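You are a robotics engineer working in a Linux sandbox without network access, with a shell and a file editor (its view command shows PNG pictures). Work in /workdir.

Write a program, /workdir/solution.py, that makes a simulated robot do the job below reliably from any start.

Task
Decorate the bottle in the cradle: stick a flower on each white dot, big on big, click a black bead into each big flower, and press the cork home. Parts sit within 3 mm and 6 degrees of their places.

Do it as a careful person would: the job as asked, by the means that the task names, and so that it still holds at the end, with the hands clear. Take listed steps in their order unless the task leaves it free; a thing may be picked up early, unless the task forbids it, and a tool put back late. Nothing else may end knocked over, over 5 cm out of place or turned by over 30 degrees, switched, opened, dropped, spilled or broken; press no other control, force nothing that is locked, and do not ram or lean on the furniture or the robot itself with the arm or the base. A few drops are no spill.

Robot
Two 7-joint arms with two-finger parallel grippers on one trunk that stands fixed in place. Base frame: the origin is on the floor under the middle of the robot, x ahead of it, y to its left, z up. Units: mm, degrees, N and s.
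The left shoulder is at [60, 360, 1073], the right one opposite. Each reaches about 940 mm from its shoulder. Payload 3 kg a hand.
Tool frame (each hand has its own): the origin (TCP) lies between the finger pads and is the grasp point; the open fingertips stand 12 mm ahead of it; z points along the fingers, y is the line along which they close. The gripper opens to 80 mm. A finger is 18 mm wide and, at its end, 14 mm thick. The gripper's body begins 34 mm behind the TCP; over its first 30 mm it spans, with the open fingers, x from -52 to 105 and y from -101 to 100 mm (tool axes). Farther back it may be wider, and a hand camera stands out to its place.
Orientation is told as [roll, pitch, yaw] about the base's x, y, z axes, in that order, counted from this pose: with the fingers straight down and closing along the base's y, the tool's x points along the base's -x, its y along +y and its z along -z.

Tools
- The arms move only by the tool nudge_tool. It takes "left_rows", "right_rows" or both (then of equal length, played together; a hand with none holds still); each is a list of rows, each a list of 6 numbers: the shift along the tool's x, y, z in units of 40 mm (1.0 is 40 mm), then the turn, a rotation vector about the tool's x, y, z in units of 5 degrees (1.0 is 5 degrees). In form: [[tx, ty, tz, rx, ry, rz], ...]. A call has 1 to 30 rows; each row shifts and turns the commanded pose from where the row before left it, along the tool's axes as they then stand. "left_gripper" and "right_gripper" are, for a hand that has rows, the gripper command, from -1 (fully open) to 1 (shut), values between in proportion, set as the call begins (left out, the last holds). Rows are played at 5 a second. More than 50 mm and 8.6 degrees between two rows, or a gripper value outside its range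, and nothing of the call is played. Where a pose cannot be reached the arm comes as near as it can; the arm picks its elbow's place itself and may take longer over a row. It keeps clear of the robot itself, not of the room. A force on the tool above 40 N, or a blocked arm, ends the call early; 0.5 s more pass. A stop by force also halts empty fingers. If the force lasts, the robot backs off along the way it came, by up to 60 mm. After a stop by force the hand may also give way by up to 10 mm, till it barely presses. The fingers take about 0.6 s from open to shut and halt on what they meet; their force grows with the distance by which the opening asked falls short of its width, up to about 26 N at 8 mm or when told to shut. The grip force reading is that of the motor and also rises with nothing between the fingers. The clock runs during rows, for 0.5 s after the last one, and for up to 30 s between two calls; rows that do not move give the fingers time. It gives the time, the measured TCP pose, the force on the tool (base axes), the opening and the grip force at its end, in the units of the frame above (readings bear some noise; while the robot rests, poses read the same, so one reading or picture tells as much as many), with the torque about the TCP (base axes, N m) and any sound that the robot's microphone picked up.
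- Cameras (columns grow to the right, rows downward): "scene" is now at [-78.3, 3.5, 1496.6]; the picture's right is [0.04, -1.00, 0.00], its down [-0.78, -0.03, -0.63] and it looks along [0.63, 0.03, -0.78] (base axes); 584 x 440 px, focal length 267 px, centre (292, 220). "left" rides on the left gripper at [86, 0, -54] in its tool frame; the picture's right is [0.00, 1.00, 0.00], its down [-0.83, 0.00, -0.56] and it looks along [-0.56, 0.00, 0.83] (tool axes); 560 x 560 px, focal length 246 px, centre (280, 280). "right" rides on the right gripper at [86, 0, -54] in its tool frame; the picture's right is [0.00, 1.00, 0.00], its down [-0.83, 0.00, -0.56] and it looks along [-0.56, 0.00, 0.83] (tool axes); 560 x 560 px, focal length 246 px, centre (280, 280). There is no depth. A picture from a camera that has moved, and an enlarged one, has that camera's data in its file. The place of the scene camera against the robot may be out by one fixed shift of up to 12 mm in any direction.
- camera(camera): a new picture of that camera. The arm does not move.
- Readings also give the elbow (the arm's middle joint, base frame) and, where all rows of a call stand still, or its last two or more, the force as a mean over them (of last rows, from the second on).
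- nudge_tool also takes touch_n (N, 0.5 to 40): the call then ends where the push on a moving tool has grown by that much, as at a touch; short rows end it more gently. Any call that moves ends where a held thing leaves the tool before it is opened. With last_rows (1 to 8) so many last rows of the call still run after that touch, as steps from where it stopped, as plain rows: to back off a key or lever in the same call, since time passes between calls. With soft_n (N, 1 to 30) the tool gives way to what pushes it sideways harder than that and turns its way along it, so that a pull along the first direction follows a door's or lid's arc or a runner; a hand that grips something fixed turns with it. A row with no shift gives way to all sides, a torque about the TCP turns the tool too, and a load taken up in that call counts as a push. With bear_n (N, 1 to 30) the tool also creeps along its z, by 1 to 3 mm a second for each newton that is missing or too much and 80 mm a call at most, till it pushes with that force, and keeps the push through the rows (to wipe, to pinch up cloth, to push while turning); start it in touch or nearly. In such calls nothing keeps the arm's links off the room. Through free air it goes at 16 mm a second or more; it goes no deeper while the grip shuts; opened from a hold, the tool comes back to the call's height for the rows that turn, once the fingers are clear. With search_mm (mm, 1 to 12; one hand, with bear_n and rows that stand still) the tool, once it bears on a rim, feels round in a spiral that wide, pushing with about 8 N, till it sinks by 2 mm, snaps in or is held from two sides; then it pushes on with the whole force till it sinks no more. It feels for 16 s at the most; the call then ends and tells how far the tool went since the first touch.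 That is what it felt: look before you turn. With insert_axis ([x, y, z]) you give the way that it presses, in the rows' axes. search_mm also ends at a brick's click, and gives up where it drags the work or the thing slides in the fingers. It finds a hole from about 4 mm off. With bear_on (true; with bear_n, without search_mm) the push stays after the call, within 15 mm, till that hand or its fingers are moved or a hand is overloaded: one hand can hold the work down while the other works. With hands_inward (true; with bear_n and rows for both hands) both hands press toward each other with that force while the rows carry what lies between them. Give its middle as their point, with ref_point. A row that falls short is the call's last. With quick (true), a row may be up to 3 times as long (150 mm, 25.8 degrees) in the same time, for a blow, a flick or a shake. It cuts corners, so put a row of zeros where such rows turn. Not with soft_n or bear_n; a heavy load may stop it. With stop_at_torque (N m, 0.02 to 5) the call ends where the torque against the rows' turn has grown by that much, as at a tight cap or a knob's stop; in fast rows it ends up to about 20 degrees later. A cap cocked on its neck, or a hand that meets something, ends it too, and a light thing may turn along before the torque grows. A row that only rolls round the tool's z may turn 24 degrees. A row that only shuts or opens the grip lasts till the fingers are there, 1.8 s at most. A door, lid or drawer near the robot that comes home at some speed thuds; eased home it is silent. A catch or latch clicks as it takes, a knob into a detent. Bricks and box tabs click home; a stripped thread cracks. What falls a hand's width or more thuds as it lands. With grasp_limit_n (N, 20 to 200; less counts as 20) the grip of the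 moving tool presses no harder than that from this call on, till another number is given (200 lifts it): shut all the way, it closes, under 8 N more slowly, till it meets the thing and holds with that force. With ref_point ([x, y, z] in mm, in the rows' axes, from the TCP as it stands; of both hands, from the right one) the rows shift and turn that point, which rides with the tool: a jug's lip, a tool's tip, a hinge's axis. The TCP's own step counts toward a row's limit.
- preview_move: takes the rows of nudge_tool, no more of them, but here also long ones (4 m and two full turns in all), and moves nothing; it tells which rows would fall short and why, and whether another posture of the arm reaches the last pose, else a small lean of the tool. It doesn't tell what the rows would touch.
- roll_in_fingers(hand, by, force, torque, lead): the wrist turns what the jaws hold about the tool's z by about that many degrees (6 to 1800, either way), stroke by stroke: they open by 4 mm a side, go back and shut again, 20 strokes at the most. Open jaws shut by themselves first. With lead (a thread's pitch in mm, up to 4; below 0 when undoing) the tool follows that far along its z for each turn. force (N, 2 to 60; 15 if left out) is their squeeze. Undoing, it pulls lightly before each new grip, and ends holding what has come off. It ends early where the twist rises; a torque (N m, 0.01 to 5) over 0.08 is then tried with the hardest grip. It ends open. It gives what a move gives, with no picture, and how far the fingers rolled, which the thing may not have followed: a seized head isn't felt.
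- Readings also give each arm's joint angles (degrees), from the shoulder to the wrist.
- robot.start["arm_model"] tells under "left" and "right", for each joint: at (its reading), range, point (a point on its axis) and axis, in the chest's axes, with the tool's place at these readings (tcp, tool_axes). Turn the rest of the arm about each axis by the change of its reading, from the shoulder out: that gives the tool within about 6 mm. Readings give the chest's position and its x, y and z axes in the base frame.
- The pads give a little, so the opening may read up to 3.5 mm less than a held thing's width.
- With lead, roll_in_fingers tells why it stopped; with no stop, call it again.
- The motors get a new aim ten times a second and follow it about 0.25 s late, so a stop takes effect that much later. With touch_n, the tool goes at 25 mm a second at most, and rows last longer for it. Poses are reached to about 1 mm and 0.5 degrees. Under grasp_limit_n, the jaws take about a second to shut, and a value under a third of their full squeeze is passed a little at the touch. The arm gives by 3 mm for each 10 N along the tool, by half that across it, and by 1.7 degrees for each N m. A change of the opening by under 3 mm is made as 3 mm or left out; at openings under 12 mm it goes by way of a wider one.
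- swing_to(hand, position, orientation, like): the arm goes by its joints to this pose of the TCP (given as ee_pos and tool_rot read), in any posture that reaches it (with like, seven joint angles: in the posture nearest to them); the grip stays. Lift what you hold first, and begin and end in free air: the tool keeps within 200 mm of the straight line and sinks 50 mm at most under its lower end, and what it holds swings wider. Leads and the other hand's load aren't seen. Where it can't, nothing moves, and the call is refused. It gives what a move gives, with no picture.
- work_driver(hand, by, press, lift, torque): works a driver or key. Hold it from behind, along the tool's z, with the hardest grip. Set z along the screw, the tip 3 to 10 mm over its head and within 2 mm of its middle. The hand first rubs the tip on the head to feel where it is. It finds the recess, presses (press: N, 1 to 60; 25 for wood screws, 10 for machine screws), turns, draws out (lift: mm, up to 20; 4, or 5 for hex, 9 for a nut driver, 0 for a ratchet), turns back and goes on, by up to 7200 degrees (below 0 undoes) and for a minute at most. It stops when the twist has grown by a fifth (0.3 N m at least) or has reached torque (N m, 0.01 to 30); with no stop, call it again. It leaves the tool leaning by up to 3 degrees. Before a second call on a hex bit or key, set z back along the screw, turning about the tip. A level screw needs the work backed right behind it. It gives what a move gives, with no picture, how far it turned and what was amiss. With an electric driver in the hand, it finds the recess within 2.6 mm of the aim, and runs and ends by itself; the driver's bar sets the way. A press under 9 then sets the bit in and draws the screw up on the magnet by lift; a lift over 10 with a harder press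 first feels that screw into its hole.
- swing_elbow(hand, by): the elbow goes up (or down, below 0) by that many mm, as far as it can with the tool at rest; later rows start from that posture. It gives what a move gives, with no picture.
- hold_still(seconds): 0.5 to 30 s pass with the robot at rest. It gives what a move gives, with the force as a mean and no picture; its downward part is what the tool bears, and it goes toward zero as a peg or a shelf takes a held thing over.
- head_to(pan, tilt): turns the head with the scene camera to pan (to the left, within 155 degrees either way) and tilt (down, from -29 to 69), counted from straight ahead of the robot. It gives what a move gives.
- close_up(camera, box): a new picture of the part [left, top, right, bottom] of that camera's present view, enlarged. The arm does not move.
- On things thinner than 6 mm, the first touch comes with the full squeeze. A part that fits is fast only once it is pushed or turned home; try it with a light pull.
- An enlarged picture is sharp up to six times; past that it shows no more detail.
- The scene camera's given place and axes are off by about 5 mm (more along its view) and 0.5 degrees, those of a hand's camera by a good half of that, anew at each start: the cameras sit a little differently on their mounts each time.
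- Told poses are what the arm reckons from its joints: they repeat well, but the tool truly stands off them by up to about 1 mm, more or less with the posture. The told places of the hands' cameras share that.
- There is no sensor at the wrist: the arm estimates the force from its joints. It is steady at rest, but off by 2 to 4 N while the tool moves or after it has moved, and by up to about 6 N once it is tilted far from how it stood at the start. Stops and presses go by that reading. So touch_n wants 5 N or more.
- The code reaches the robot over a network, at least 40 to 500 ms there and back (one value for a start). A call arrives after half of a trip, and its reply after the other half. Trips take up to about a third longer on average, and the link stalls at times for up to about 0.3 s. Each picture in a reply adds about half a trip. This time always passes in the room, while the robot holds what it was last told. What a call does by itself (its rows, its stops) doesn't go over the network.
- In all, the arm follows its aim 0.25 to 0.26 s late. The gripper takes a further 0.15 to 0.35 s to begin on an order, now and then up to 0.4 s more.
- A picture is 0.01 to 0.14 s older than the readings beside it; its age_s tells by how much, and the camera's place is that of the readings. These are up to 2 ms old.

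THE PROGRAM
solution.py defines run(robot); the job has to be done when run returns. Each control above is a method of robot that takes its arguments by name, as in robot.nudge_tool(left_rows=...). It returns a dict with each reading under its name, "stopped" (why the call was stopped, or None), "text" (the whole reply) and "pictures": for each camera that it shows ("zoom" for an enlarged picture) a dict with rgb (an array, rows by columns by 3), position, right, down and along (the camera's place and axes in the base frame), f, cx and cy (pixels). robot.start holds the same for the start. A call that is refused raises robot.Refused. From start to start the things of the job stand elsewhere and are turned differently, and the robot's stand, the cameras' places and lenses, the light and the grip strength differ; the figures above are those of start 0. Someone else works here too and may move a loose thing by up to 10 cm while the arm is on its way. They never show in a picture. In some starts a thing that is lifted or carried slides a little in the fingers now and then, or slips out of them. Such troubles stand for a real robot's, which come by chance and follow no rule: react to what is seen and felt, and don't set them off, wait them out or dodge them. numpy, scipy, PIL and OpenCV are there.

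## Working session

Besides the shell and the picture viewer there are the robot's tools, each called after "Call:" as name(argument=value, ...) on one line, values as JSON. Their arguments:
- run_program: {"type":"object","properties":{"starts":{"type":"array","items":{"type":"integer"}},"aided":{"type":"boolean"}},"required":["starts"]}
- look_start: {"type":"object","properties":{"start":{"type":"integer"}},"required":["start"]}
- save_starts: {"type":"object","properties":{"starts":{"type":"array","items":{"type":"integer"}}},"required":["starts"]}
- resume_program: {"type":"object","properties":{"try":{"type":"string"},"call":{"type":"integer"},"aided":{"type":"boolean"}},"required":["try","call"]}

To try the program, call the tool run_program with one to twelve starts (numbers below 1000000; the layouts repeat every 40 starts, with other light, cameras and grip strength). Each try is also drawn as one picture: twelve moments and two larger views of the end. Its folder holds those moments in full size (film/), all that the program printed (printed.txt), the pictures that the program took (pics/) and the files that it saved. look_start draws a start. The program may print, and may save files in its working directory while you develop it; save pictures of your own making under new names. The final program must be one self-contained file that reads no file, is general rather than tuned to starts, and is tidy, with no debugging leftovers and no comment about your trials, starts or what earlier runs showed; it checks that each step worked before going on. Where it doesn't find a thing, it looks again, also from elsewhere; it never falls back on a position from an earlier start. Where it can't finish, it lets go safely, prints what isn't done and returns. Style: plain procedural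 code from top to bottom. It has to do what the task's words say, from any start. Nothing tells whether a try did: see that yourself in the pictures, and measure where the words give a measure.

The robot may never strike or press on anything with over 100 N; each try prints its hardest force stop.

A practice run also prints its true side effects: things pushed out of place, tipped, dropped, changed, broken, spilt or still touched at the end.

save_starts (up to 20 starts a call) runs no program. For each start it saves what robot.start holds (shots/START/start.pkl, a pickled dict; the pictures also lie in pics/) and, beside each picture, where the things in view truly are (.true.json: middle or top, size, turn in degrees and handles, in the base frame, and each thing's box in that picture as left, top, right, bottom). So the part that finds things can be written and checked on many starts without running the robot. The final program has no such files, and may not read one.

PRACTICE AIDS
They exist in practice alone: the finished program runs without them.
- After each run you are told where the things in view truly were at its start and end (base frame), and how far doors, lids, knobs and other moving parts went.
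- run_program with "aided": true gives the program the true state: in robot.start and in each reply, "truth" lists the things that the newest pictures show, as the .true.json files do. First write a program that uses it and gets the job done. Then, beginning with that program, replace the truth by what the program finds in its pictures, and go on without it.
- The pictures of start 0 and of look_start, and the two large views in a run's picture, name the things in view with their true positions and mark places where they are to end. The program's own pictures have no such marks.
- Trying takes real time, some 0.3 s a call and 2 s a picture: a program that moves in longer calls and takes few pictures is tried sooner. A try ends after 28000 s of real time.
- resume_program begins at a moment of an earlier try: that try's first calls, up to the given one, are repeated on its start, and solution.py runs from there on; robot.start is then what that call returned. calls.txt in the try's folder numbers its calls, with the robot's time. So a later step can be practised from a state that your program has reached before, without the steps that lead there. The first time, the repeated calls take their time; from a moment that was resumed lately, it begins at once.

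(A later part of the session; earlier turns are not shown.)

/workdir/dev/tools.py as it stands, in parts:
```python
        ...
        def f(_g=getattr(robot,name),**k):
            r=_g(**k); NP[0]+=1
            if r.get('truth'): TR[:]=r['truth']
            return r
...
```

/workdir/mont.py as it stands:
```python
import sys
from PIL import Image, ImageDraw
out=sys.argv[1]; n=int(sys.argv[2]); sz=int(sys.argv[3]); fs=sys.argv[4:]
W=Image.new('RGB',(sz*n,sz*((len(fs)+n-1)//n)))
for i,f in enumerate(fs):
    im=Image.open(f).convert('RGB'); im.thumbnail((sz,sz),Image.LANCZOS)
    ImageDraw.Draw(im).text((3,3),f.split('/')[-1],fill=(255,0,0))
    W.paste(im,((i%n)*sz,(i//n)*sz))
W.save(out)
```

Call:
run_program(starts=[0,3], aided=true)

```text
start 0: the program ran to its end; ended at 2471 s after 1570 calls; force stops 0; side effects: none; picture: runs/019_start0/film.png
truly, at the start (base frame, mm): big resin flower middle [434.0, 65.0, 773.0], turned -110.0 degrees; big resin flower middle [834.0, -210.0, 764.0], turned -100.0 degrees; big resin flower middle [586.0, -82.0, 773.0], turned 13.0 degrees; small resin flower middle [520.0, 219.0, 773.0], turned -60.0 degrees; small resin flower middle [628.0, -184.0, 773.0], turned 162.0 degrees; small resin flower middle [747.0, -103.0, 775.0], turned 62.0 degrees; centre bead middle [475.0, 232.0, 775.0], turned -119.0 degrees; centre bead middle [486.0, -60.0, 775.0], turned 107.0 degrees; bottle cork middle [408.0, 234.0, 785.0], turned -134.0 degrees; fan vanes middle [715.0, 474.0, 959.0], turned to 0.0 degrees (shut 0.0, open 180.0); stem-painted bottle middle [560.0, 76.0, 791.0], turned 45.0 degrees; test card middle [537.0, 340.0, 760.0], turned -40.0 degrees; flower project board middle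 [559.0, 36.0, 776.0], turned -45.0 degrees; banding wheel plate middle [785.0, 304.0, 809.0], turned to -0.0 degrees (shut 0.0, open 180.0); money plant middle [860.0, 74.0, 842.0], turned -45.0 degrees; banding wheel middle [785.0, 304.0, 777.0], turned -45.0 degrees
truly, at the end (base frame, mm): big resin flower middle [571.0, 98.0, 817.0], turned -133.0 degrees; big resin flower middle [530.0, 77.0, 818.0], turned -96.0 degrees; big resin flower middle [572.0, 54.0, 817.0], turned 36.0 degrees; small resin flower middle [617.0, 32.0, 817.0], turned -102.0 degrees; small resin flower middle [631.0, -186.0, 773.0], turned 162.0 degrees; small resin flower middle [750.0, -106.0, 775.0], turned 62.0 degrees; centre bead middle [571.0, 98.0, 825.0], turned 76.0 degrees; centre bead middle [530.0, 77.0, 825.0], turned -177.0 degrees; bottle cork middle [482.0, 156.0, 791.0], turned 45.0 degrees; rubber stamp middle [396.0, 679.0, 856.0], turned -35.0 degrees; ink pad lid middle [313.0, 766.0, 835.0], turned to -0.0 degrees (shut 0.0, open 150.0); fan vanes middle [715.0, 474.0, 959.0], turned to 0.0 degrees (shut 0.0, open 180.0); test card middle [537.0, 340.0, 760.0], turned -40.0 degrees
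truly, parts that move: fan vanes turns from 0 (shut) to 180 (open) degrees: 0 at the start, 0 to 0 on the way, 0 at the end; banding wheel plate turns from 0 (shut) to 180 (open) degrees: -0 at the start, -0 to -0 on the way, -0 at the end; ink pad lid turns from 0 (shut) to 150 (open) degrees: -0 at the start, -0 to -0 on the way, -0 at the end; fan speed dial turns from 0 (shut) to 120 (open) degrees: 0 at the start, 0 to 0 on the way, 0 at the end
                                                                                                                                                                                                                                                                                                                                                                                                                                                                                                                                                                                                                                                                                                                                                                                                                                                                                                                                                                                                                                                                                                                                                                                                                                                                                                         
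HOME 1110011011 tries [1, 1, 1, 7, 7, 1, 1, 7, 1, 3] ['small:the dot is not where it was', 'small:the dot is not where it was', 'small:the dot is not where it was', 'small:the dot is not where it was', 'small:the dot is not where it was', 'small:the dot is not where it was', 'small:the dot is not where it was', 'small:the dot is not where it was', 'small:the dot is not where it was', 'small:the dot is not where it was', 'small:the dot is not where it was', 'small:the dot is not where it was', 'small:the dot is not where it was', 'small:the dot is not where it was', 'bead:the left hand cannot bring the bead to its place', 'bead:the left hand cannot bring the bead to its place', 'bead:the left hand cannot bring the bead to its place', 'bead:the left hand cannot bring the bead to its place', 'bead:the left hand cannot bring the bead to its place', 'bead:the left hand cannot bring the bead to its place', 'bead:the left hand cannot bring the bead to its place', 'cork:the cork would not lie well for a grip', 'cork:the cork would not lie well for a grip']
FINAL bi 1.4 z26 t0, bi 0.6 z27 t0, bi 1.2 z26 t0, sm 0.9 z26 t0, sm 207.9 z-18 t0, sm 191.1 z-16 t0, be 1.4 z34 t0, be 0.6 z34 t0, cork [-104.7   -0.     0. ] t90 y0
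real 2187

start 3: the program ran to its end; ended at 1223 s after 980 calls; force stops 0; side effects: none; picture: runs/019_start3/film.png
truly, at the start (base frame, mm): big resin flower middle [627.0, -200.0, 773.0], turned 169.0 degrees; big resin flower middle [763.0, -122.0, 773.0], turned 127.0 degrees; big resin flower middle [800.0, -155.0, 775.0], turned -22.0 degrees; small resin flower middle [590.0, -178.0, 764.0], turned 106.0 degrees; small resin flower middle [604.0, -138.0, 773.0], turned -61.0 degrees; small resin flower middle [718.0, -252.0, 773.0], turned 176.0 degrees; centre bead middle [600.0, 116.0, 775.0], turned -83.0 degrees; centre bead middle [472.0, 85.0, 775.0], turned -130.0 degrees; centre bead middle [460.0, 141.0, 775.0], turned 122.0 degrees; bottle cork middle [515.0, 128.0, 785.0], turned -134.0 degrees; flower project board middle [665.0, -70.0, 776.0], turned -45.0 degrees; test card middle [643.0, 234.0, 760.0], turned -40.0 degrees; stem-painted bottle middle [666.0, -30.0, 791.0], turned 45.0 degrees; fan vanes middle [821.0, 368.0, 959.0], turned to 0.0 degrees (shut 0.0, open 180.0)
truly, at the end (base frame, mm): big resin flower middle [628.0, -200.0, 773.0], turned 169.0 degrees; big resin flower middle [763.0, -122.0, 773.0], turned 127.0 degrees; big resin flower middle [800.0, -154.0, 775.0], turned -22.0 degrees; small resin flower middle [718.0, -44.0, 817.0], turned 73.0 degrees; small resin flower middle [730.0, -80.0, 818.0], turned -106.0 degrees; small resin flower middle [699.0, -94.0, 817.0], turned 163.0 degrees; centre bead middle [603.0, 114.0, 775.0], turned -28.0 degrees; centre bead middle [472.0, 82.0, 775.0], turned -101.0 degrees; centre bead middle [457.0, 141.0, 775.0], turned -172.0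 degrees; bottle cork middle [560.0, -64.0, 785.0], turned 50.0 degrees; rubber stamp middle [502.0, 573.0, 856.0], turned -35.0 degrees; ink pad lid middle [419.0, 660.0, 835.0], turned to -0.0 degrees (shut 0.0, open 150.0); ink pad middle [420.0, 661.0, 826.0], turned -45.0 degrees
truly, parts that move: fan vanes turns from 0 (shut) to 180 (open) degrees: 0 at the start, 0 to 0 on the way, 0 at the end; ink pad lid turns from 0 (shut) to 150 (open) degrees: -0 at the start, -0 to -0 on the way, -0 at the end; banding wheel plate turns from 0 (shut) to 180 (open) degrees: -0 at the start, -0 to -0 on the way, -0 at the end; fan speed dial turns from 0 (shut) to 120 (open) degrees: 0 at the start, 0 to 0 on the way, 0 at the end
                                                                                                                                                                                                                                                                                                                                                                                                                                                                                                                                                                                                                                                                                                 
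HOME 0001110000 tries [7, 7, 7, 4, 2, 1, 0, 0, 0, 7] ['big:the big flower is no longer where it was', 'big:the big flower is no longer where it was', 'big:the big flower is no longer where it was', 'big:the big flower is no longer where it was', 'big:the big flower is no longer where it was', 'big:the big flower is no longer where it was', 'big:the big flower is no longer where it was', 'big:the big flower is no longer where it was', 'big:the big flower is no longer where it was', 'big:the big flower is no longer where it was', 'big:the big flower is no longer where it was', 'big:the big flower is no longer where it was', 'big:the big flower is no longer where it was', 'big:the big flower is no longer where it was', 'big:the big flower is no longer where it was', 'big:the big flower is no longer where it was', 'big:the big flower is no longer where it was', 'big:the big flower is no longer where it was', 'big:the big flower is no longer where it was', 'big:the big flower is no longer where it was', 'big:the big flower is no longer where it was', 'small:the dot is not where it was', 'small:the dot is not where it was', 'small:the dot is not where it was', 'small:the dot is not where it was', 'cork:the cork does not sit well in the fingers', 'cork:the right hand cannot reach the end stop of the cradle', 'cork:the left hand cannot bring the cork to its place', 'cork:the left hand cannot bring the cork to its place', 'cork:the right hand cannot reach the end stop of the cradle', 'cork:the left hand cannot bring the cork to its place', 'cork:the right hand cannot reach the end stop of the cradle']
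FINAL bi 126.2 z-18 t0, bi 54.3 z-18 t0, bi 102.7 z-16 t0, sm 2.6 z26 t0, sm 1.0 z27 t0, sm 2.1 z26 t0, be 150.2 z-16 t90, be 206.4 z-16 t90, be 255.2 z-16 t90, cork [ -51.6 -101.1   -6. ] t90 y5
real 1110
```

```bash
cd /workdir; grep -v "^     push\|TRUE bottle\|^   seat\|^$" runs/019_start0/printed.txt | cut -c1-170 | head -75
```

```text
left misfit 0.5074155694405672
left mount [ 0.98  2.08  6.52  0.13  0.06  0.01  0.3   0.13 -0.14] res 0.08 n 21 True bench [560.2  76.3 790.9] yaw -44.86 misfit 0.51
right misfit 0.8770988256526285
right mount [-1.46 -1.91  1.83  0.29 -0.08 -0.12 -0.91  0.2   1.47] res 0.09 n 20 True bench [560.   76.4 790.9] yaw -44.95 misfit 0.88
loose [('big', [-81.0, -96.0]), ('bead', [-171.0, 50.0]), ('bead', [-165.0, -170.0]), ('cork', [-222.0, 7.0]), ('big', [131.0, -94.0]), ('small', [-128.0, 73.0]), ('small
SEAT big [32. -8. 22.] try 0 t 62
  fit p18 big [131 -94 -17] tilt 2 m 0.75 err [ 0.2 -0.9  0.9] tt 0
  plan right [586 -83 782   0   0 -41] op 33 cost 2.0 c [-0.   0.8  8.7]
  hover p19 big [131 -94 -17] tilt 0 m 0.89 err [ 0.4 -0.9  0.7] tt 0
   at grip [ 0.2 -0.5 -0.1 -0.2  0.3  0.3]
  held p20 big [52  2 49] tilt 0 m 0.83 err [ 0.5 -0.2  0.2] tt 0 c [0.3 0.  8.6] d [-0.  0.  0.] dang 0.3
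   dot [0.3 0.5 0. ] 10.7 1.0
  contact p22 big [33 -7 26] tilt 0 m 0.75 err [ 1.   0.1 -0.6] tt 0 off [-0.1 -0.1  0.1 -0.1 -0.1  0.1] miss [ 0.5 -0.1 -0. ]
  released p23 big [33 -8 26] tilt 1 m 0.81 err [ 0.8 -0.   0.4] tt 0 miss [ 0.2 -0.3 -0.1]
   press pose [577.4  47.5 834.9  -0.    0.  -16.5]
   pressed -0.6 False
  check p24 [0.7 0.5 0. ] yaw -0.0 misfit 0.44
SEAT big [ 1. 24. 22.] try 0 t 140
  fit p26 big [-81 -97 -18] tilt 1 m 0.83 err [ 0.5 -0.3  0.3] tt 0
  plan left [434  64 782   0   0 -20] op 33 cost 2.0 c [-0.   0.8  8.2]
  hover p27 big [-81 -97 -18] tilt 0 m 0.88 err [ 0.1 -0.3  0.1] tt 0
   at grip [ 0.2 -0.2  0.1 -0.2  0.   0. ]
  held p28 big [24 24 49] tilt 0 m 0.89 err [ 0.7 -0.7 -0.7] tt 1 c [-0.7 -0.5  8.4] d [-1.  -0.5  0. ] dang 0.1
   dot [-1.2  0.2  0. ] 10.6 0.57
  contact p30 big [ 1 22 26] tilt 0 m 0.76 err [ 0.6 -1.3 -0.7] tt 1 off [ 0.  -1.2  0.   0.3  0.  -0.1] miss [ 0.2 -0.8 -0. ]
  released p31 big [ 1 23 26] tilt 1 m 0.77 err [ 0.7 -0.9  0.3] tt 0 miss [ 0.3 -0.4 -0.1]
   press pose [577.8  91.8 834.8   0.   -0.  -42.2]
   pressed -0.7 False
  check p32 [1.1 0.7 0. ] yaw -0.1 misfit 0.33
SEAT big [-13. -21.  22.] try 0 t 218
  fit p34 big [397 -10 -26] tilt 2 m 0.84 err [-0.1 -0.7  1.2] tt 0
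  plan right [ 834 -211  773    0    0  -10] op 33 cost 2.9 c [-0.   0.8  8.6]
  hover p35 big [397  -9 -26] tilt 0 m 0.86 err [ 0.5 -0.3  0.6] tt 0
   at grip [-0.4  0.4  0.5 -0.2 -0.2  0.2]
  held p36 big [ 5 -7 48] tilt 0 m 0.72 err [0.6 0.  0.3] tt 0 c [-0.5  0.1  8.9] d [-0.1  0.1 -0.2] dang 0.1
   dot [-0.6  0.8  0. ] 10.7 0.58
  contact p38 big [-13 -21  26] tilt 1 m 0.79 err [ 1.5 -0.2 -0.6] tt 0 off [ 0.1 -0.1  0.4 -0.3 -0.3  0.3] miss [ 0.9 -0.3 -0. ]
  released p39 big [-13 -21  26] tilt 1 m 0.79 err [ 0.7 -0.   0.4] tt 0 miss [ 0.1 -0.2 -0.1]
   press pose [536.2  70.2 834.9  -0.   -0.   -5. ]
   pressed -0.5 False
  check p40 [1.2 1.2 0. ] yaw -0.1 misfit 0.40
SEAT small [49. 28. 22.] try 0 t 295
  fit p42 small [-129   74  -17] tilt 1 m 0.92 err [-0.1 -0.8  0.9] tt 0
  plan left [521 219 782   0   0 -78] op 23 cost 2.1 c [-0.  -0.5  8.7]
  hover p43 small [-129   74  -17] tilt 0 m 0.91 err [-0.2 -0.7  0.6] tt 0
   at grip [ 0.1  0.3  0.4 -0.1  0.   0.3]
  held p44 small [55  6 49] tilt 0 m 0.85 err [-0.8 -1.4 -0.4] tt 1 c [-1.6 -0.2  9.1] d [-1.3 -0.2  0. ] dang 0.3
   dot [-0.8  0.9  0. ] 6.2 0.45
small flower: the dot is not where it was
  check p46 [0.8 1.2 0. ] yaw -0.1 misfit 0.38
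SEAT small [48. 28. 22.] try 1 t 333
  fit p49 small [120 -98 -17] tilt 1 m 0.86 err [0.3 0.1 1. ] tt 0
  plan right [576 -78 782   0   0  60] op 23 cost 2.0 c [-0.   0.5  8.7]
  hover p50 small [120 -98 -17] tilt 0 m 0.90 err [0.3 0.4 0.7] tt 0
   at grip [ 0.2  0.2 -0.1  0.2  0.2 -0.1]
  held p51 small [42 50 49] tilt 0 m 0.80 err [-0.1  0.2  0.3] tt 1 c [0.1 0.  8.4] d [-0.1  0.  -0.2] dang 0.3
   dot [-0.6  0.1  0. ] 5.7 0.47
small flower: the dot is not where it was
  check p53 [0.5 1.2 0. ] yaw -0.1 misfit 0.48
SEAT small [48. 28. 22.] try 2 t 377
  fit p56 small [ 120 -100  -17] tilt 1 m 0.89 err [ 0.5 -0.4  1. ] tt 0
  plan right [575 -80 782   0   0  60] op 23 cost 2.0 c [-0.   0.5  8.7]
  hover p57 small [ 120 -100  -17] tilt 0 m 0.92 err [ 0.5 -0.3  0.7] tt 0
   at grip [ 0.6 -0.1  0.3 -0.1 -0.1 -0.1]
  held p58 small [43 51 50] tilt 0 m 0.86 err [ 0.2  0.8 -0.3] tt 0 c [-0.4 -0.2  8.6] d [-0.5 -0.2 -0.4] dang 0.2
   dot [-0.4 -0.3  0. ] 5.7 0.48
small flower: the dot is not where it was
  check p60 [0.9 1.1 0. ] yaw -0.1 misfit 0.52
SEAT small [48. 28. 22.] try 3 t 423
  fit p63 small [ 121 -101  -17] tilt 1 m 0.86 err [ 0.4 -0.3  1.1] tt 0
  plan right [575 -81 782   0   0  60] op 23 cost 2.0 c [0.  0.5 8.6]
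  hover p64 small [ 121 -100  -17] tilt 0 m 0.91 err [0.7 0.2 0.8] tt 0
   at grip [-0.2  0.   0.1 -0.2 -0.1 -0.3]
  held p65 small [43 50 49] tilt 0 m 0.84 err [0.4 0.3 0.5] tt 0 c [-0.1  0.1  8.6] d [-0.   0.1 -0.1] dang 0.1
   dot [-0.8  0.1  0. ] 5.7 0.43
```

```bash
cd /workdir; grep -v "^     push\|TRUE bottle\|^   seat\|^$" runs/019_start3/printed.txt | cut -c1-170 | head -24
```

```text
left misfit 0.702341340307857
left mount [-0.63  0.97  3.96  0.09  0.2   0.05  0.06 -0.5  -0.05] res 0.06 n 16 True bench [665.8 -30.  791.6] yaw -44.77 misfit 0.70
right misfit 0.6909134497306781
right mount [-3.13  3.15  3.2  -0.   -0.17  0.2   0.21  0.75  0.96] res 0.11 n 19 True bench [666.1 -28.8 791.3] yaw -44.29 misfit 0.69
loose [('bead', [-217.0, -53.0]), ('bead', [-264.0, -23.0]), ('cork', [-222.0, 9.0]), ('small', [50.0, -158.0]), ('small', [33.0, -120.0]), ('bead', [-150.0, 58.0]), ('bi
SEAT big [32. -9. 22.] try 0 t 54
  fit p19 big [134   1 -17] tilt 1 m 0.68 err [-0.  -0.   1.1] tt 0
  plan right [ 763 -122  783    0    0  -43] op 33 cost 2.9 c [-0.  -0.4  8.8]
  hover p20 big [135   1 -18] tilt 0 m 0.33 err [ 0.2 -0.1  0.6] tt 0
big flower: the big flower is no longer where it was
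  check p21 [ 0.4  0.1 -0. ] yaw 0.0 misfit 0.30
SEAT big [33. -9. 22.] try 1 t 70
  fit p24 big [134   1 -17] tilt 2 m 0.71 err [-0.1  0.1  1. ] tt 0
  plan right [ 763 -122  783    0    0  -43] op 33 cost 3.0 c [ 0.  -0.4  8.8]
  hover p25 big [135   1 -18] tilt 0 m 0.32 err [ 0.1 -0.1  0.6] tt 0
big flower: the big flower is no longer where it was
  check p26 [ 0.6 -0.2 -0. ] yaw -0.0 misfit 0.33
SEAT big [33. -9. 22.] try 2 t 84
  fit p29 big [134   1 -17] tilt 2 m 0.70 err [-0.1 -0.2  1.1] tt 0
  plan right [ 763 -121  783    0    0  -35] op 33 cost 2.9 c [ 0.  -0.8  8.8]
  hover p30 big [134   1 -18] tilt 0 m 0.31 err [ 0.1 -0.   0.6] tt 0
big flower: the big flower is no longer where it was
  check p31 [ 0.3 -0.  -0. ] yaw -0.0 misfit 0.34
SEAT big [33. -9. 22.] try 3 t 99
```

```bash
cd /workdir; cat > pk.py <<'E'
import sys,glob,subprocess
# pk.py run n1 n2 ... -> montage of the program's nth pictures
run=sys.argv[1]; fs=sorted(glob.glob(f'runs/{run}/pics/*.png'),key=lambda f:int(f.split('/')[-1].split('_')[0]))
fs=[f for f in fs if not f.split('/')[-1].startswith('000')]
ns=[int(a) for a in sys.argv[2:]]
subprocess.run(['python3','mont.py','/tmp/m.png',str(min(len(ns),4)),'380']+[fs[n-1] for n in ns])
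E
python3 pk.py 019_start0 21 29 37 45 52 59 22 23; cp /tmp/m.png /tmp/m1.png; python3 pk.py 019_start3 18 19 20 25; ls runs/019_start0/pics | wc -l;  ls runs/019_start0/pics | head -5
```

```text
508
000_left.json
000_left.png
000_right.json
000_right.png
000_scene.json
```

View /tmp/m1.png

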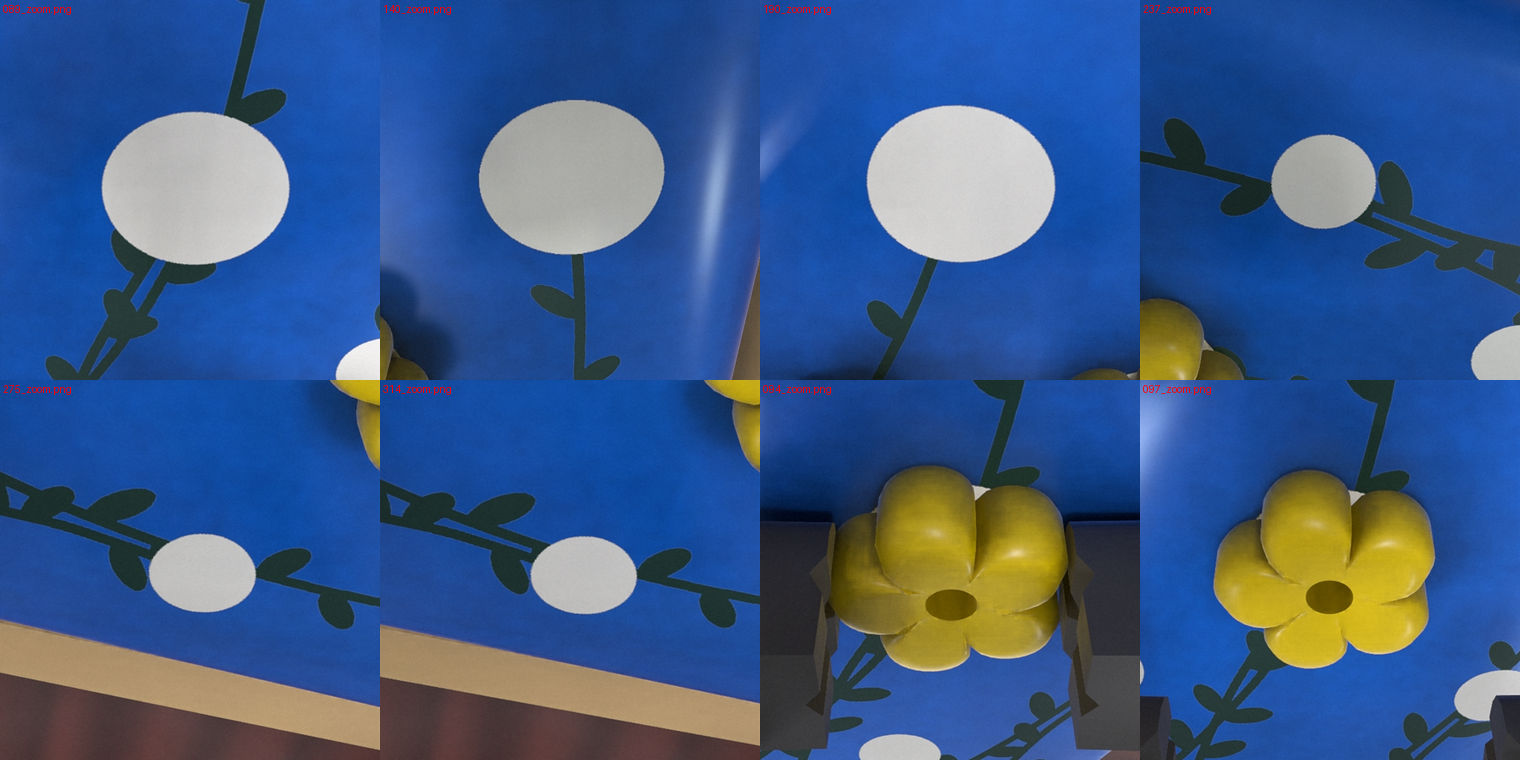

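View /tmp/m.png

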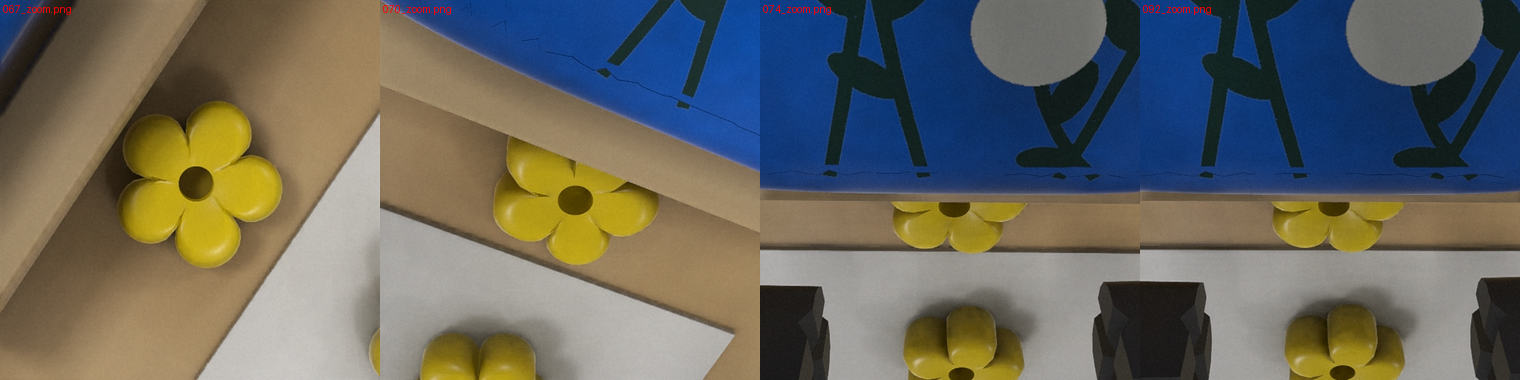

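```bash
cd /workdir; grep -v "^     push\|TRUE bottle\|^   seat\|^$" runs/019_start0/printed.txt | cut -c1-170 | awk '/SEAT bead/{f=1} f' | awk '/SEAT bead.*try [2-6]/{s=1} /SEAT.*try [01]|SEAT cork/{s=0} !s' | head -64
```

```text
SEAT bead [ 1. 25. 31.] try 0 t 1054
  fit p148 bead [-172   50  -16] tilt 90 m 0.84 err [ 0.1 -1.2 -0.3] tt 90
  plan left [467 236 783   0 -15 -28] op 17 cost 4.3 c [-4.8  0.  10.4]
  hover p149 bead [-171   50  -16] tilt 90 m 0.75 err [ 0.8 -1.4 -0.3] tt 90
   at grip [ 0.2  0.3 -0.1  0.2 -0.2 -0.3]
  held p150 bead [-25  56  59] tilt 1 m 0.49 err [ 0.1 -0.2  0.1] tt 0 c [-3.7 -0.1  9.7] d [ 1.  -0.1 -0.6] dang 1.4
  hole p151 big [ 1 24 26] tilt 1 m 0.80 err [ 0.6 -0.5  0. ] tt 0 off [0.1  0.87 0.  ] r 2.84 seen 1.0
   in False [ 0.4 -0.2  0.3 -0.1  0.1 -0.3] [579. 102. 834.  -0.  76.  84.] height 2.8
   TRUE bead [ 0.4 -0.   4.5] tilt 2 yaw 75.0
   press pose [577.6  93.1 845.5  -0.   -0.   32.7]
   SOUND heard: snap snap
   pressed -0.0 True
  check p153 [1.  1.6 0. ] yaw 0.2 misfit 0.36
SEAT bead [33. -6. 31.] try 0 t 1135
  fit p155 bead [  46 -147  -16] tilt 92 m 0.77 err [ 0.6 -0.3  0.3] tt 90
  plan left [ 495  -59  783    0  -10 -171] op 19 cost 5.0 c [-5.4  0.   9.2]
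  hover p156 bead [  45 -147  -16] tilt 90 m 0.78 err [ 0.1 -0.2 -0.1] tt 90
   at grip [-0.  -0.3  0.1 -0.1 -0.3  0.1]
bead: the left hand cannot bring the bead to its place
  check p157 [0.9 1.6 0. ] yaw 0.4 misfit 0.35
SEAT bead [33. -6. 31.] try 1 t 1192
  fit p160 bead [120 -99 -15] tilt 90 m 0.82 err [-0.2 -0.6  0.5] tt 90
  plan left [571 -73 783   0 -10 -59] op 17 cost 3.4 c [-5.4  0.   9.1]
  hover p161 bead [ 120 -100  -16] tilt 90 m 0.81 err [-0.2 -0.9  0.1] tt 90
   at grip [-0.5  0.8 -0.1  0.1  0.3  0. ]
bead: the left hand cannot bring the bead to its place
  check p162 [0.9 1.6 0. ] yaw 0.4 misfit 0.35
SEAT bead [-13. -20.  31.] try 0 t 1498
  fit p190 bead [ 120 -100  -16] tilt 92 m 0.86 err [ 0.2 -0.1  0.1] tt 90
  plan left [571 -73 783   0 -10 -60] op 17 cost 3.3 c [-5.3  0.   9.2]
  hover p191 bead [ 120 -101  -16] tilt 90 m 0.80 err [-0.  -0.7 -0.1] tt 90
   at grip [ 0.2  0.2 -0.1  0.  -0.1  0.1]
  held p192 bead [-24 -61  58] tilt 0 m 0.49 err [-0.3 -0.9  0. ] tt 1 c [-5.4  0.1  9.2] d [0.  0.1 0.1] dang 0.2
  hole p193 big [-13 -20  26] tilt 1 m 0.79 err [ 0.7 -0.6 -1.1] tt 0 off [-0.72 -0.4   0.  ] r 2.83 seen 1.0
   in False [ 0.5 -0.3  1.3  0.7 -0.4  1.1] [ 529.   67.  833.    0.   80. -150.] height 2.2
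   TRUE bead [0.7 0.8 4.6] tilt 2 yaw -177.0
   press pose [ 536.5   71.2  845.3    0.     0.  -152.3]
   SOUND heard: snap snap
   pressed -0.3 True
  check p195 [1.1 1.5 0. ] yaw 0.3 misfit 0.35
SEAT cork [-100.    1.    0.] try 0 t 1578
  fit p197 cork [-226    5   -6] tilt 89 m 0.66 err [-0.  -0.2 -0.4] tt 90
  stage left [ 403  239  787    0   -5 -225] op 37 cost 1.8 c [ 0.1 -0.   2.6]
  hover p198 cork [-226    5   -6] tilt 90 m 0.82 err [ 0.6 -0.3  0.1] tt 90
   at grip [ 0.3 -0.1 -0.1  0.  -0.1 -0.3]
  fit p200 cork [ 124 -100   -6] tilt 91 m 0.78 err [-0.1 -0.2 -0. ] tt 90
  stage right [577 -82 787   0   0 136] op 37 cost 0.9 c [0. 0. 2.]
  hover p201 cork [ 124 -100   -6] tilt 90 m 0.91 err [ 0.  -0.3  0.2] tt 90
   at grip [ 0.2 -0.  -0.1  0.   0.1  0.4]
  fit p203 cork [ 120 -100   -6] tilt 91 m 0.82 err [ 0.2 -0.8  0.1] tt 90
  stage right [574 -80 787   0   5 -40] op 37 cost 1.0 c [ 0. -0.  2.]
  hover p204 cork [ 120 -100   -5] tilt 90 m 0.88 err [ 0.1 -0.4  0.5] tt 90
   at grip [ 0.   0.2  0.3 -0.2 -0.4  0.2]
  fit p206 cork [ 120 -100   -6] tilt 91 m 0.81 err [ 0.7  0.1 -0.2] tt 90
  stage right [575 -79 787   0   5 -40] op 37 cost 1.0 c [-0.  0.  2.]
  hover p207 cork [ 119 -100   -5] tilt 90 m 0.88 err [0.2 0.4 0.4] tt 90
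   at grip [ 0.1  0.3  0.8 -0.3  0.2  0. ]
  fit p209 cork [ 121 -103   -6] tilt 92 m 0.75 err [ 0.3 -0.2 -0.1] tt 90
  stage right [573 -82 787   0   5 -40] op 37 cost 1.0 c [ 0. -0.  2.]
  hover p210 cork [ 121 -102   -5] tilt 90 m 0.88 err [0.2 0.4 0.4] tt 90
   at grip [ 0.1 -0.2  0.4  0.  -0.3  0.1]
  fit p212 cork [ 120 -100   -6] tilt 90 m 0.82 err [-0.  -0.3  0. ] tt 90
  stage right [574 -79 787   0  -5 140] op 37 cost 0.9 c [-0.  0.  2.]
  hover p213 cork [ 120 -100   -6] tilt 90 m 0.89 err [0.1 0.1 0.2] tt 90
```

```bash
cd /workdir; awk '/SEAT cork.*try 2/{f=1} f' runs/019_start0/printed.txt | grep -v "^$" | cut -c1-170 | head -40;  grep -B4 -A4 "released" runs/019_start3/printed.txt | grep -v "push\|hover\|press pose\|^--" | cut -c1-150
```

```text
SEAT cork [-100.    1.    0.] try 2 t 2072
  fit p244 cork [-160  -40   -6] tilt 90 m 0.87 err [-0.  -0.4 -0.4] tt 90
  plan left [414 164 794 -20 -30 -22] op 39 cost 10.4 c [-0.1  2.3 10.5]
  hover p245 cork [-160  -40   -6] tilt 91 m 0.62 err [-0.3  0.   0.4] tt 90
   at grip [-0.1  0.3  0.6  0.1 -0.2 -0.1]
  held p246 cork [-141    1    6] tilt 90 m 0.92 err [-1.3  0.5  0.8] tt 89 c [-1.  -0.2 12.1] d [-1.  -0.2  0.9] dang 6.7
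   brace [656. -19. 787.  -0.  30. -45.]
  held p248 cork [-141    1    6] tilt 91 m 0.92 err [-1.2  0.5  0.7] tt 89 c [-0.9 -0.2 12.2] d [ 0.  -0.   0.1] dang 0.1
   in False [-6.9  0.1  0.6] [1.  0.5 1. ]
   TRUE cork [-7.6  0.7  0.1] tilt 88 yaw 39.0
     push 0.0 [474.  165.7 801.1] [-0.3  0.4  0.4] False
     push 3.0 [475.7 163.3 801.1] [-0.5  0.2  0. ] False
     push 6.0 [476.9 163.2 801.3] [-6.3  5.9 -0.4] False
     push 9.0 [478.5 161.3 800.8] [-7.1  5.2 -0.2] False
     push 12.0 [479.8 160.1 801. ] [-10.6   8.4   0. ] False
   SOUND heard: snap snap
     push 15.0 [481.8 158.  801. ] [-9.5 10.2 -0.2] True
     push 18.0 [483.4 156.9 800.8] [-12.6  12.3   0.3] True
     push 21.0 [484.7 155.5 801. ] [-14.7  14.5   0.6] True
     push 23.3 [485.8 154.2 800.9] [-15.8  14.7   0.5] True
     push 25.4 [487.9 152.6 801. ] [-14.7  15.6   0.7] True
     push 27.6 [488.6 151.3 800.8] [-16.9  17.3   1.4] True
     push 29.0 [489.8 150.3 801.4] [-17.1  17.6  -0.6] True
     push 30.4 [490.2 149.9 801.2] [-19.2  19.7   0.8] True
     push 31.2 [490.7 149.3 801.1] [-19.   19.4  -1.4] True
     push 32.0 [490.8 149.1 801. ] [-19.7  21.3   0.5] True
   TRUE cork [-11.2   0.    0.1] tilt 90 yaw 45.0
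   TRUE bottle [93.5 -0.2  0.1] tilt 90 yaw 45.0
  check p251 [-7.9  0.3  0. ] yaw 0.0 misfit 0.56
   TRUE bottle [0.9 0.8 0.1] tilt 90 yaw 45.0
   seat p251 big [25 -8 26] tilt 1 m 0.69 err [ 0.  -0.7  0.1] tt 0 off [ 0.  -0.2  4.2]
   seat p251 big [-7 22 26] tilt 1 m 0.80 err [-0.1 -0.6 -0.1] tt 0 off [ 0.3 -0.9  4. ]
   seat p251 big [-22 -22  26] tilt 1 m 0.66 err [-0.4 -0.8 -1.2] tt 0 off [-0.1 -0.1  3.9]
   seat p251 small [72  8 26] tilt 1 m 0.50 err [ 0.3 -0.7  0.2] tt 0 off [0.6 0.  4.3]
   seat p251 bead [-7 22 36] tilt 1 m 0.88 err [-0.1 -0.5 -0.6] tt 0 off [ 0.2 -0.9  4.5]
   seat p251 bead [-22 -22  35] tilt 1 m 0.73 err [-0.7 -0.9 -0.7] tt 0 off [-0.3 -0.3  4.4]
   seat p251 cork [-119    0    0] tilt 90 m 0.47 err [ 0.1 -1.5 -0.1] tt 90 off [-9.2  0.1 -0. ]
FINAL bi 1.4 z26 t0, bi 0.6 z27 t0, bi 1.2 z26 t0, sm 0.9 z26 t0, sm 207.9 z-18 t0, sm 191.1 z-16 t0, be 1.4 z34 t0, be 0.6 z34 t0, cork [-104.7   -0.     0. ] t90 y0
                                                                                                                                                                          
HOME 1110011011 tries [1, 1, 1, 7, 7, 1, 1, 7, 1, 3] ['small:the dot is not where it was', 'small:the dot is not where it was', 'small:the dot is not where it was', 'smal
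   at grip [ 0.6  0.4 -0.1 -0.2 -0.3  0.1]
  held p147 small [68 35 48] tilt 0 m 0.80 err [ 0.1  0.2 -0.3] tt 0 c [ 0.5 -0.   8.4] d [-0.1 -0.  -0.1] dang 0.2
   dot [-0.6 -0.1  0. ] 5.8 0.52
  contact p149 small [48 26 26] tilt 1 m 0.67 err [ 0.5  0.3 -0.3] tt 0 off [ 0.8 -0.3 -0.4  0.1  0.1  0.2] miss [ 0.7  0.2 -0. ]
  released p150 small [48 26 26] tilt 1 m 0.67 err [0.4 0.  0.7] tt 0 miss [ 0.5 -0.1 -0.1]
   at grip [ 0.3 -0.   0.1  0.1 -0.1 -0.4]
  held p162 small [ 52 -43  48] tilt 0 m 0.75 err [ 0.4 -0.4  0. ] tt 0 c [-0.3 -0.   8.8] d [ 0.  -0.   0.1] dang 0.1
   dot [1.  0.5 0. ] 5.8 0.57
  contact p164 small [ 68 -25  26] tilt 1 m 0.71 err [ 0.8 -0.  -0.3] tt 0 off [ 0.5 -0.2 -0.5  0.1  0.3  0.2] miss [ 0.8  0.1 -0. ]
  released p165 small [ 68 -25  26] tilt 1 m 0.74 err [0.2 0.3 0.7] tt 0 miss [ 0.2  0.3 -0.1]
   at grip [ 0.3 -0.   0.3  0.3  0.  -0.4]
  held p170 small [100  18  48] tilt 0 m 0.76 err [-0.4  0.2 -0.4] tt 1 c [0.3 0.  8.8] d [0.1 0.  0.1] dang 0.4
   dot [0.2 0.1 0. ] 6.0 1.0
  contact p172 small [81  8 26] tilt 1 m 0.60 err [ 0.3  0.5 -0.3] tt 1 off [-0.1 -0.3  0.1  0.2  0.5 -0. ] miss [ 0.3 -0.3 -0. ]
  released p173 small [81  8 26] tilt 1 m 0.60 err [0.4 0.1 0.7] tt 0 miss [ 0.4 -0.7 -0.1]
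```

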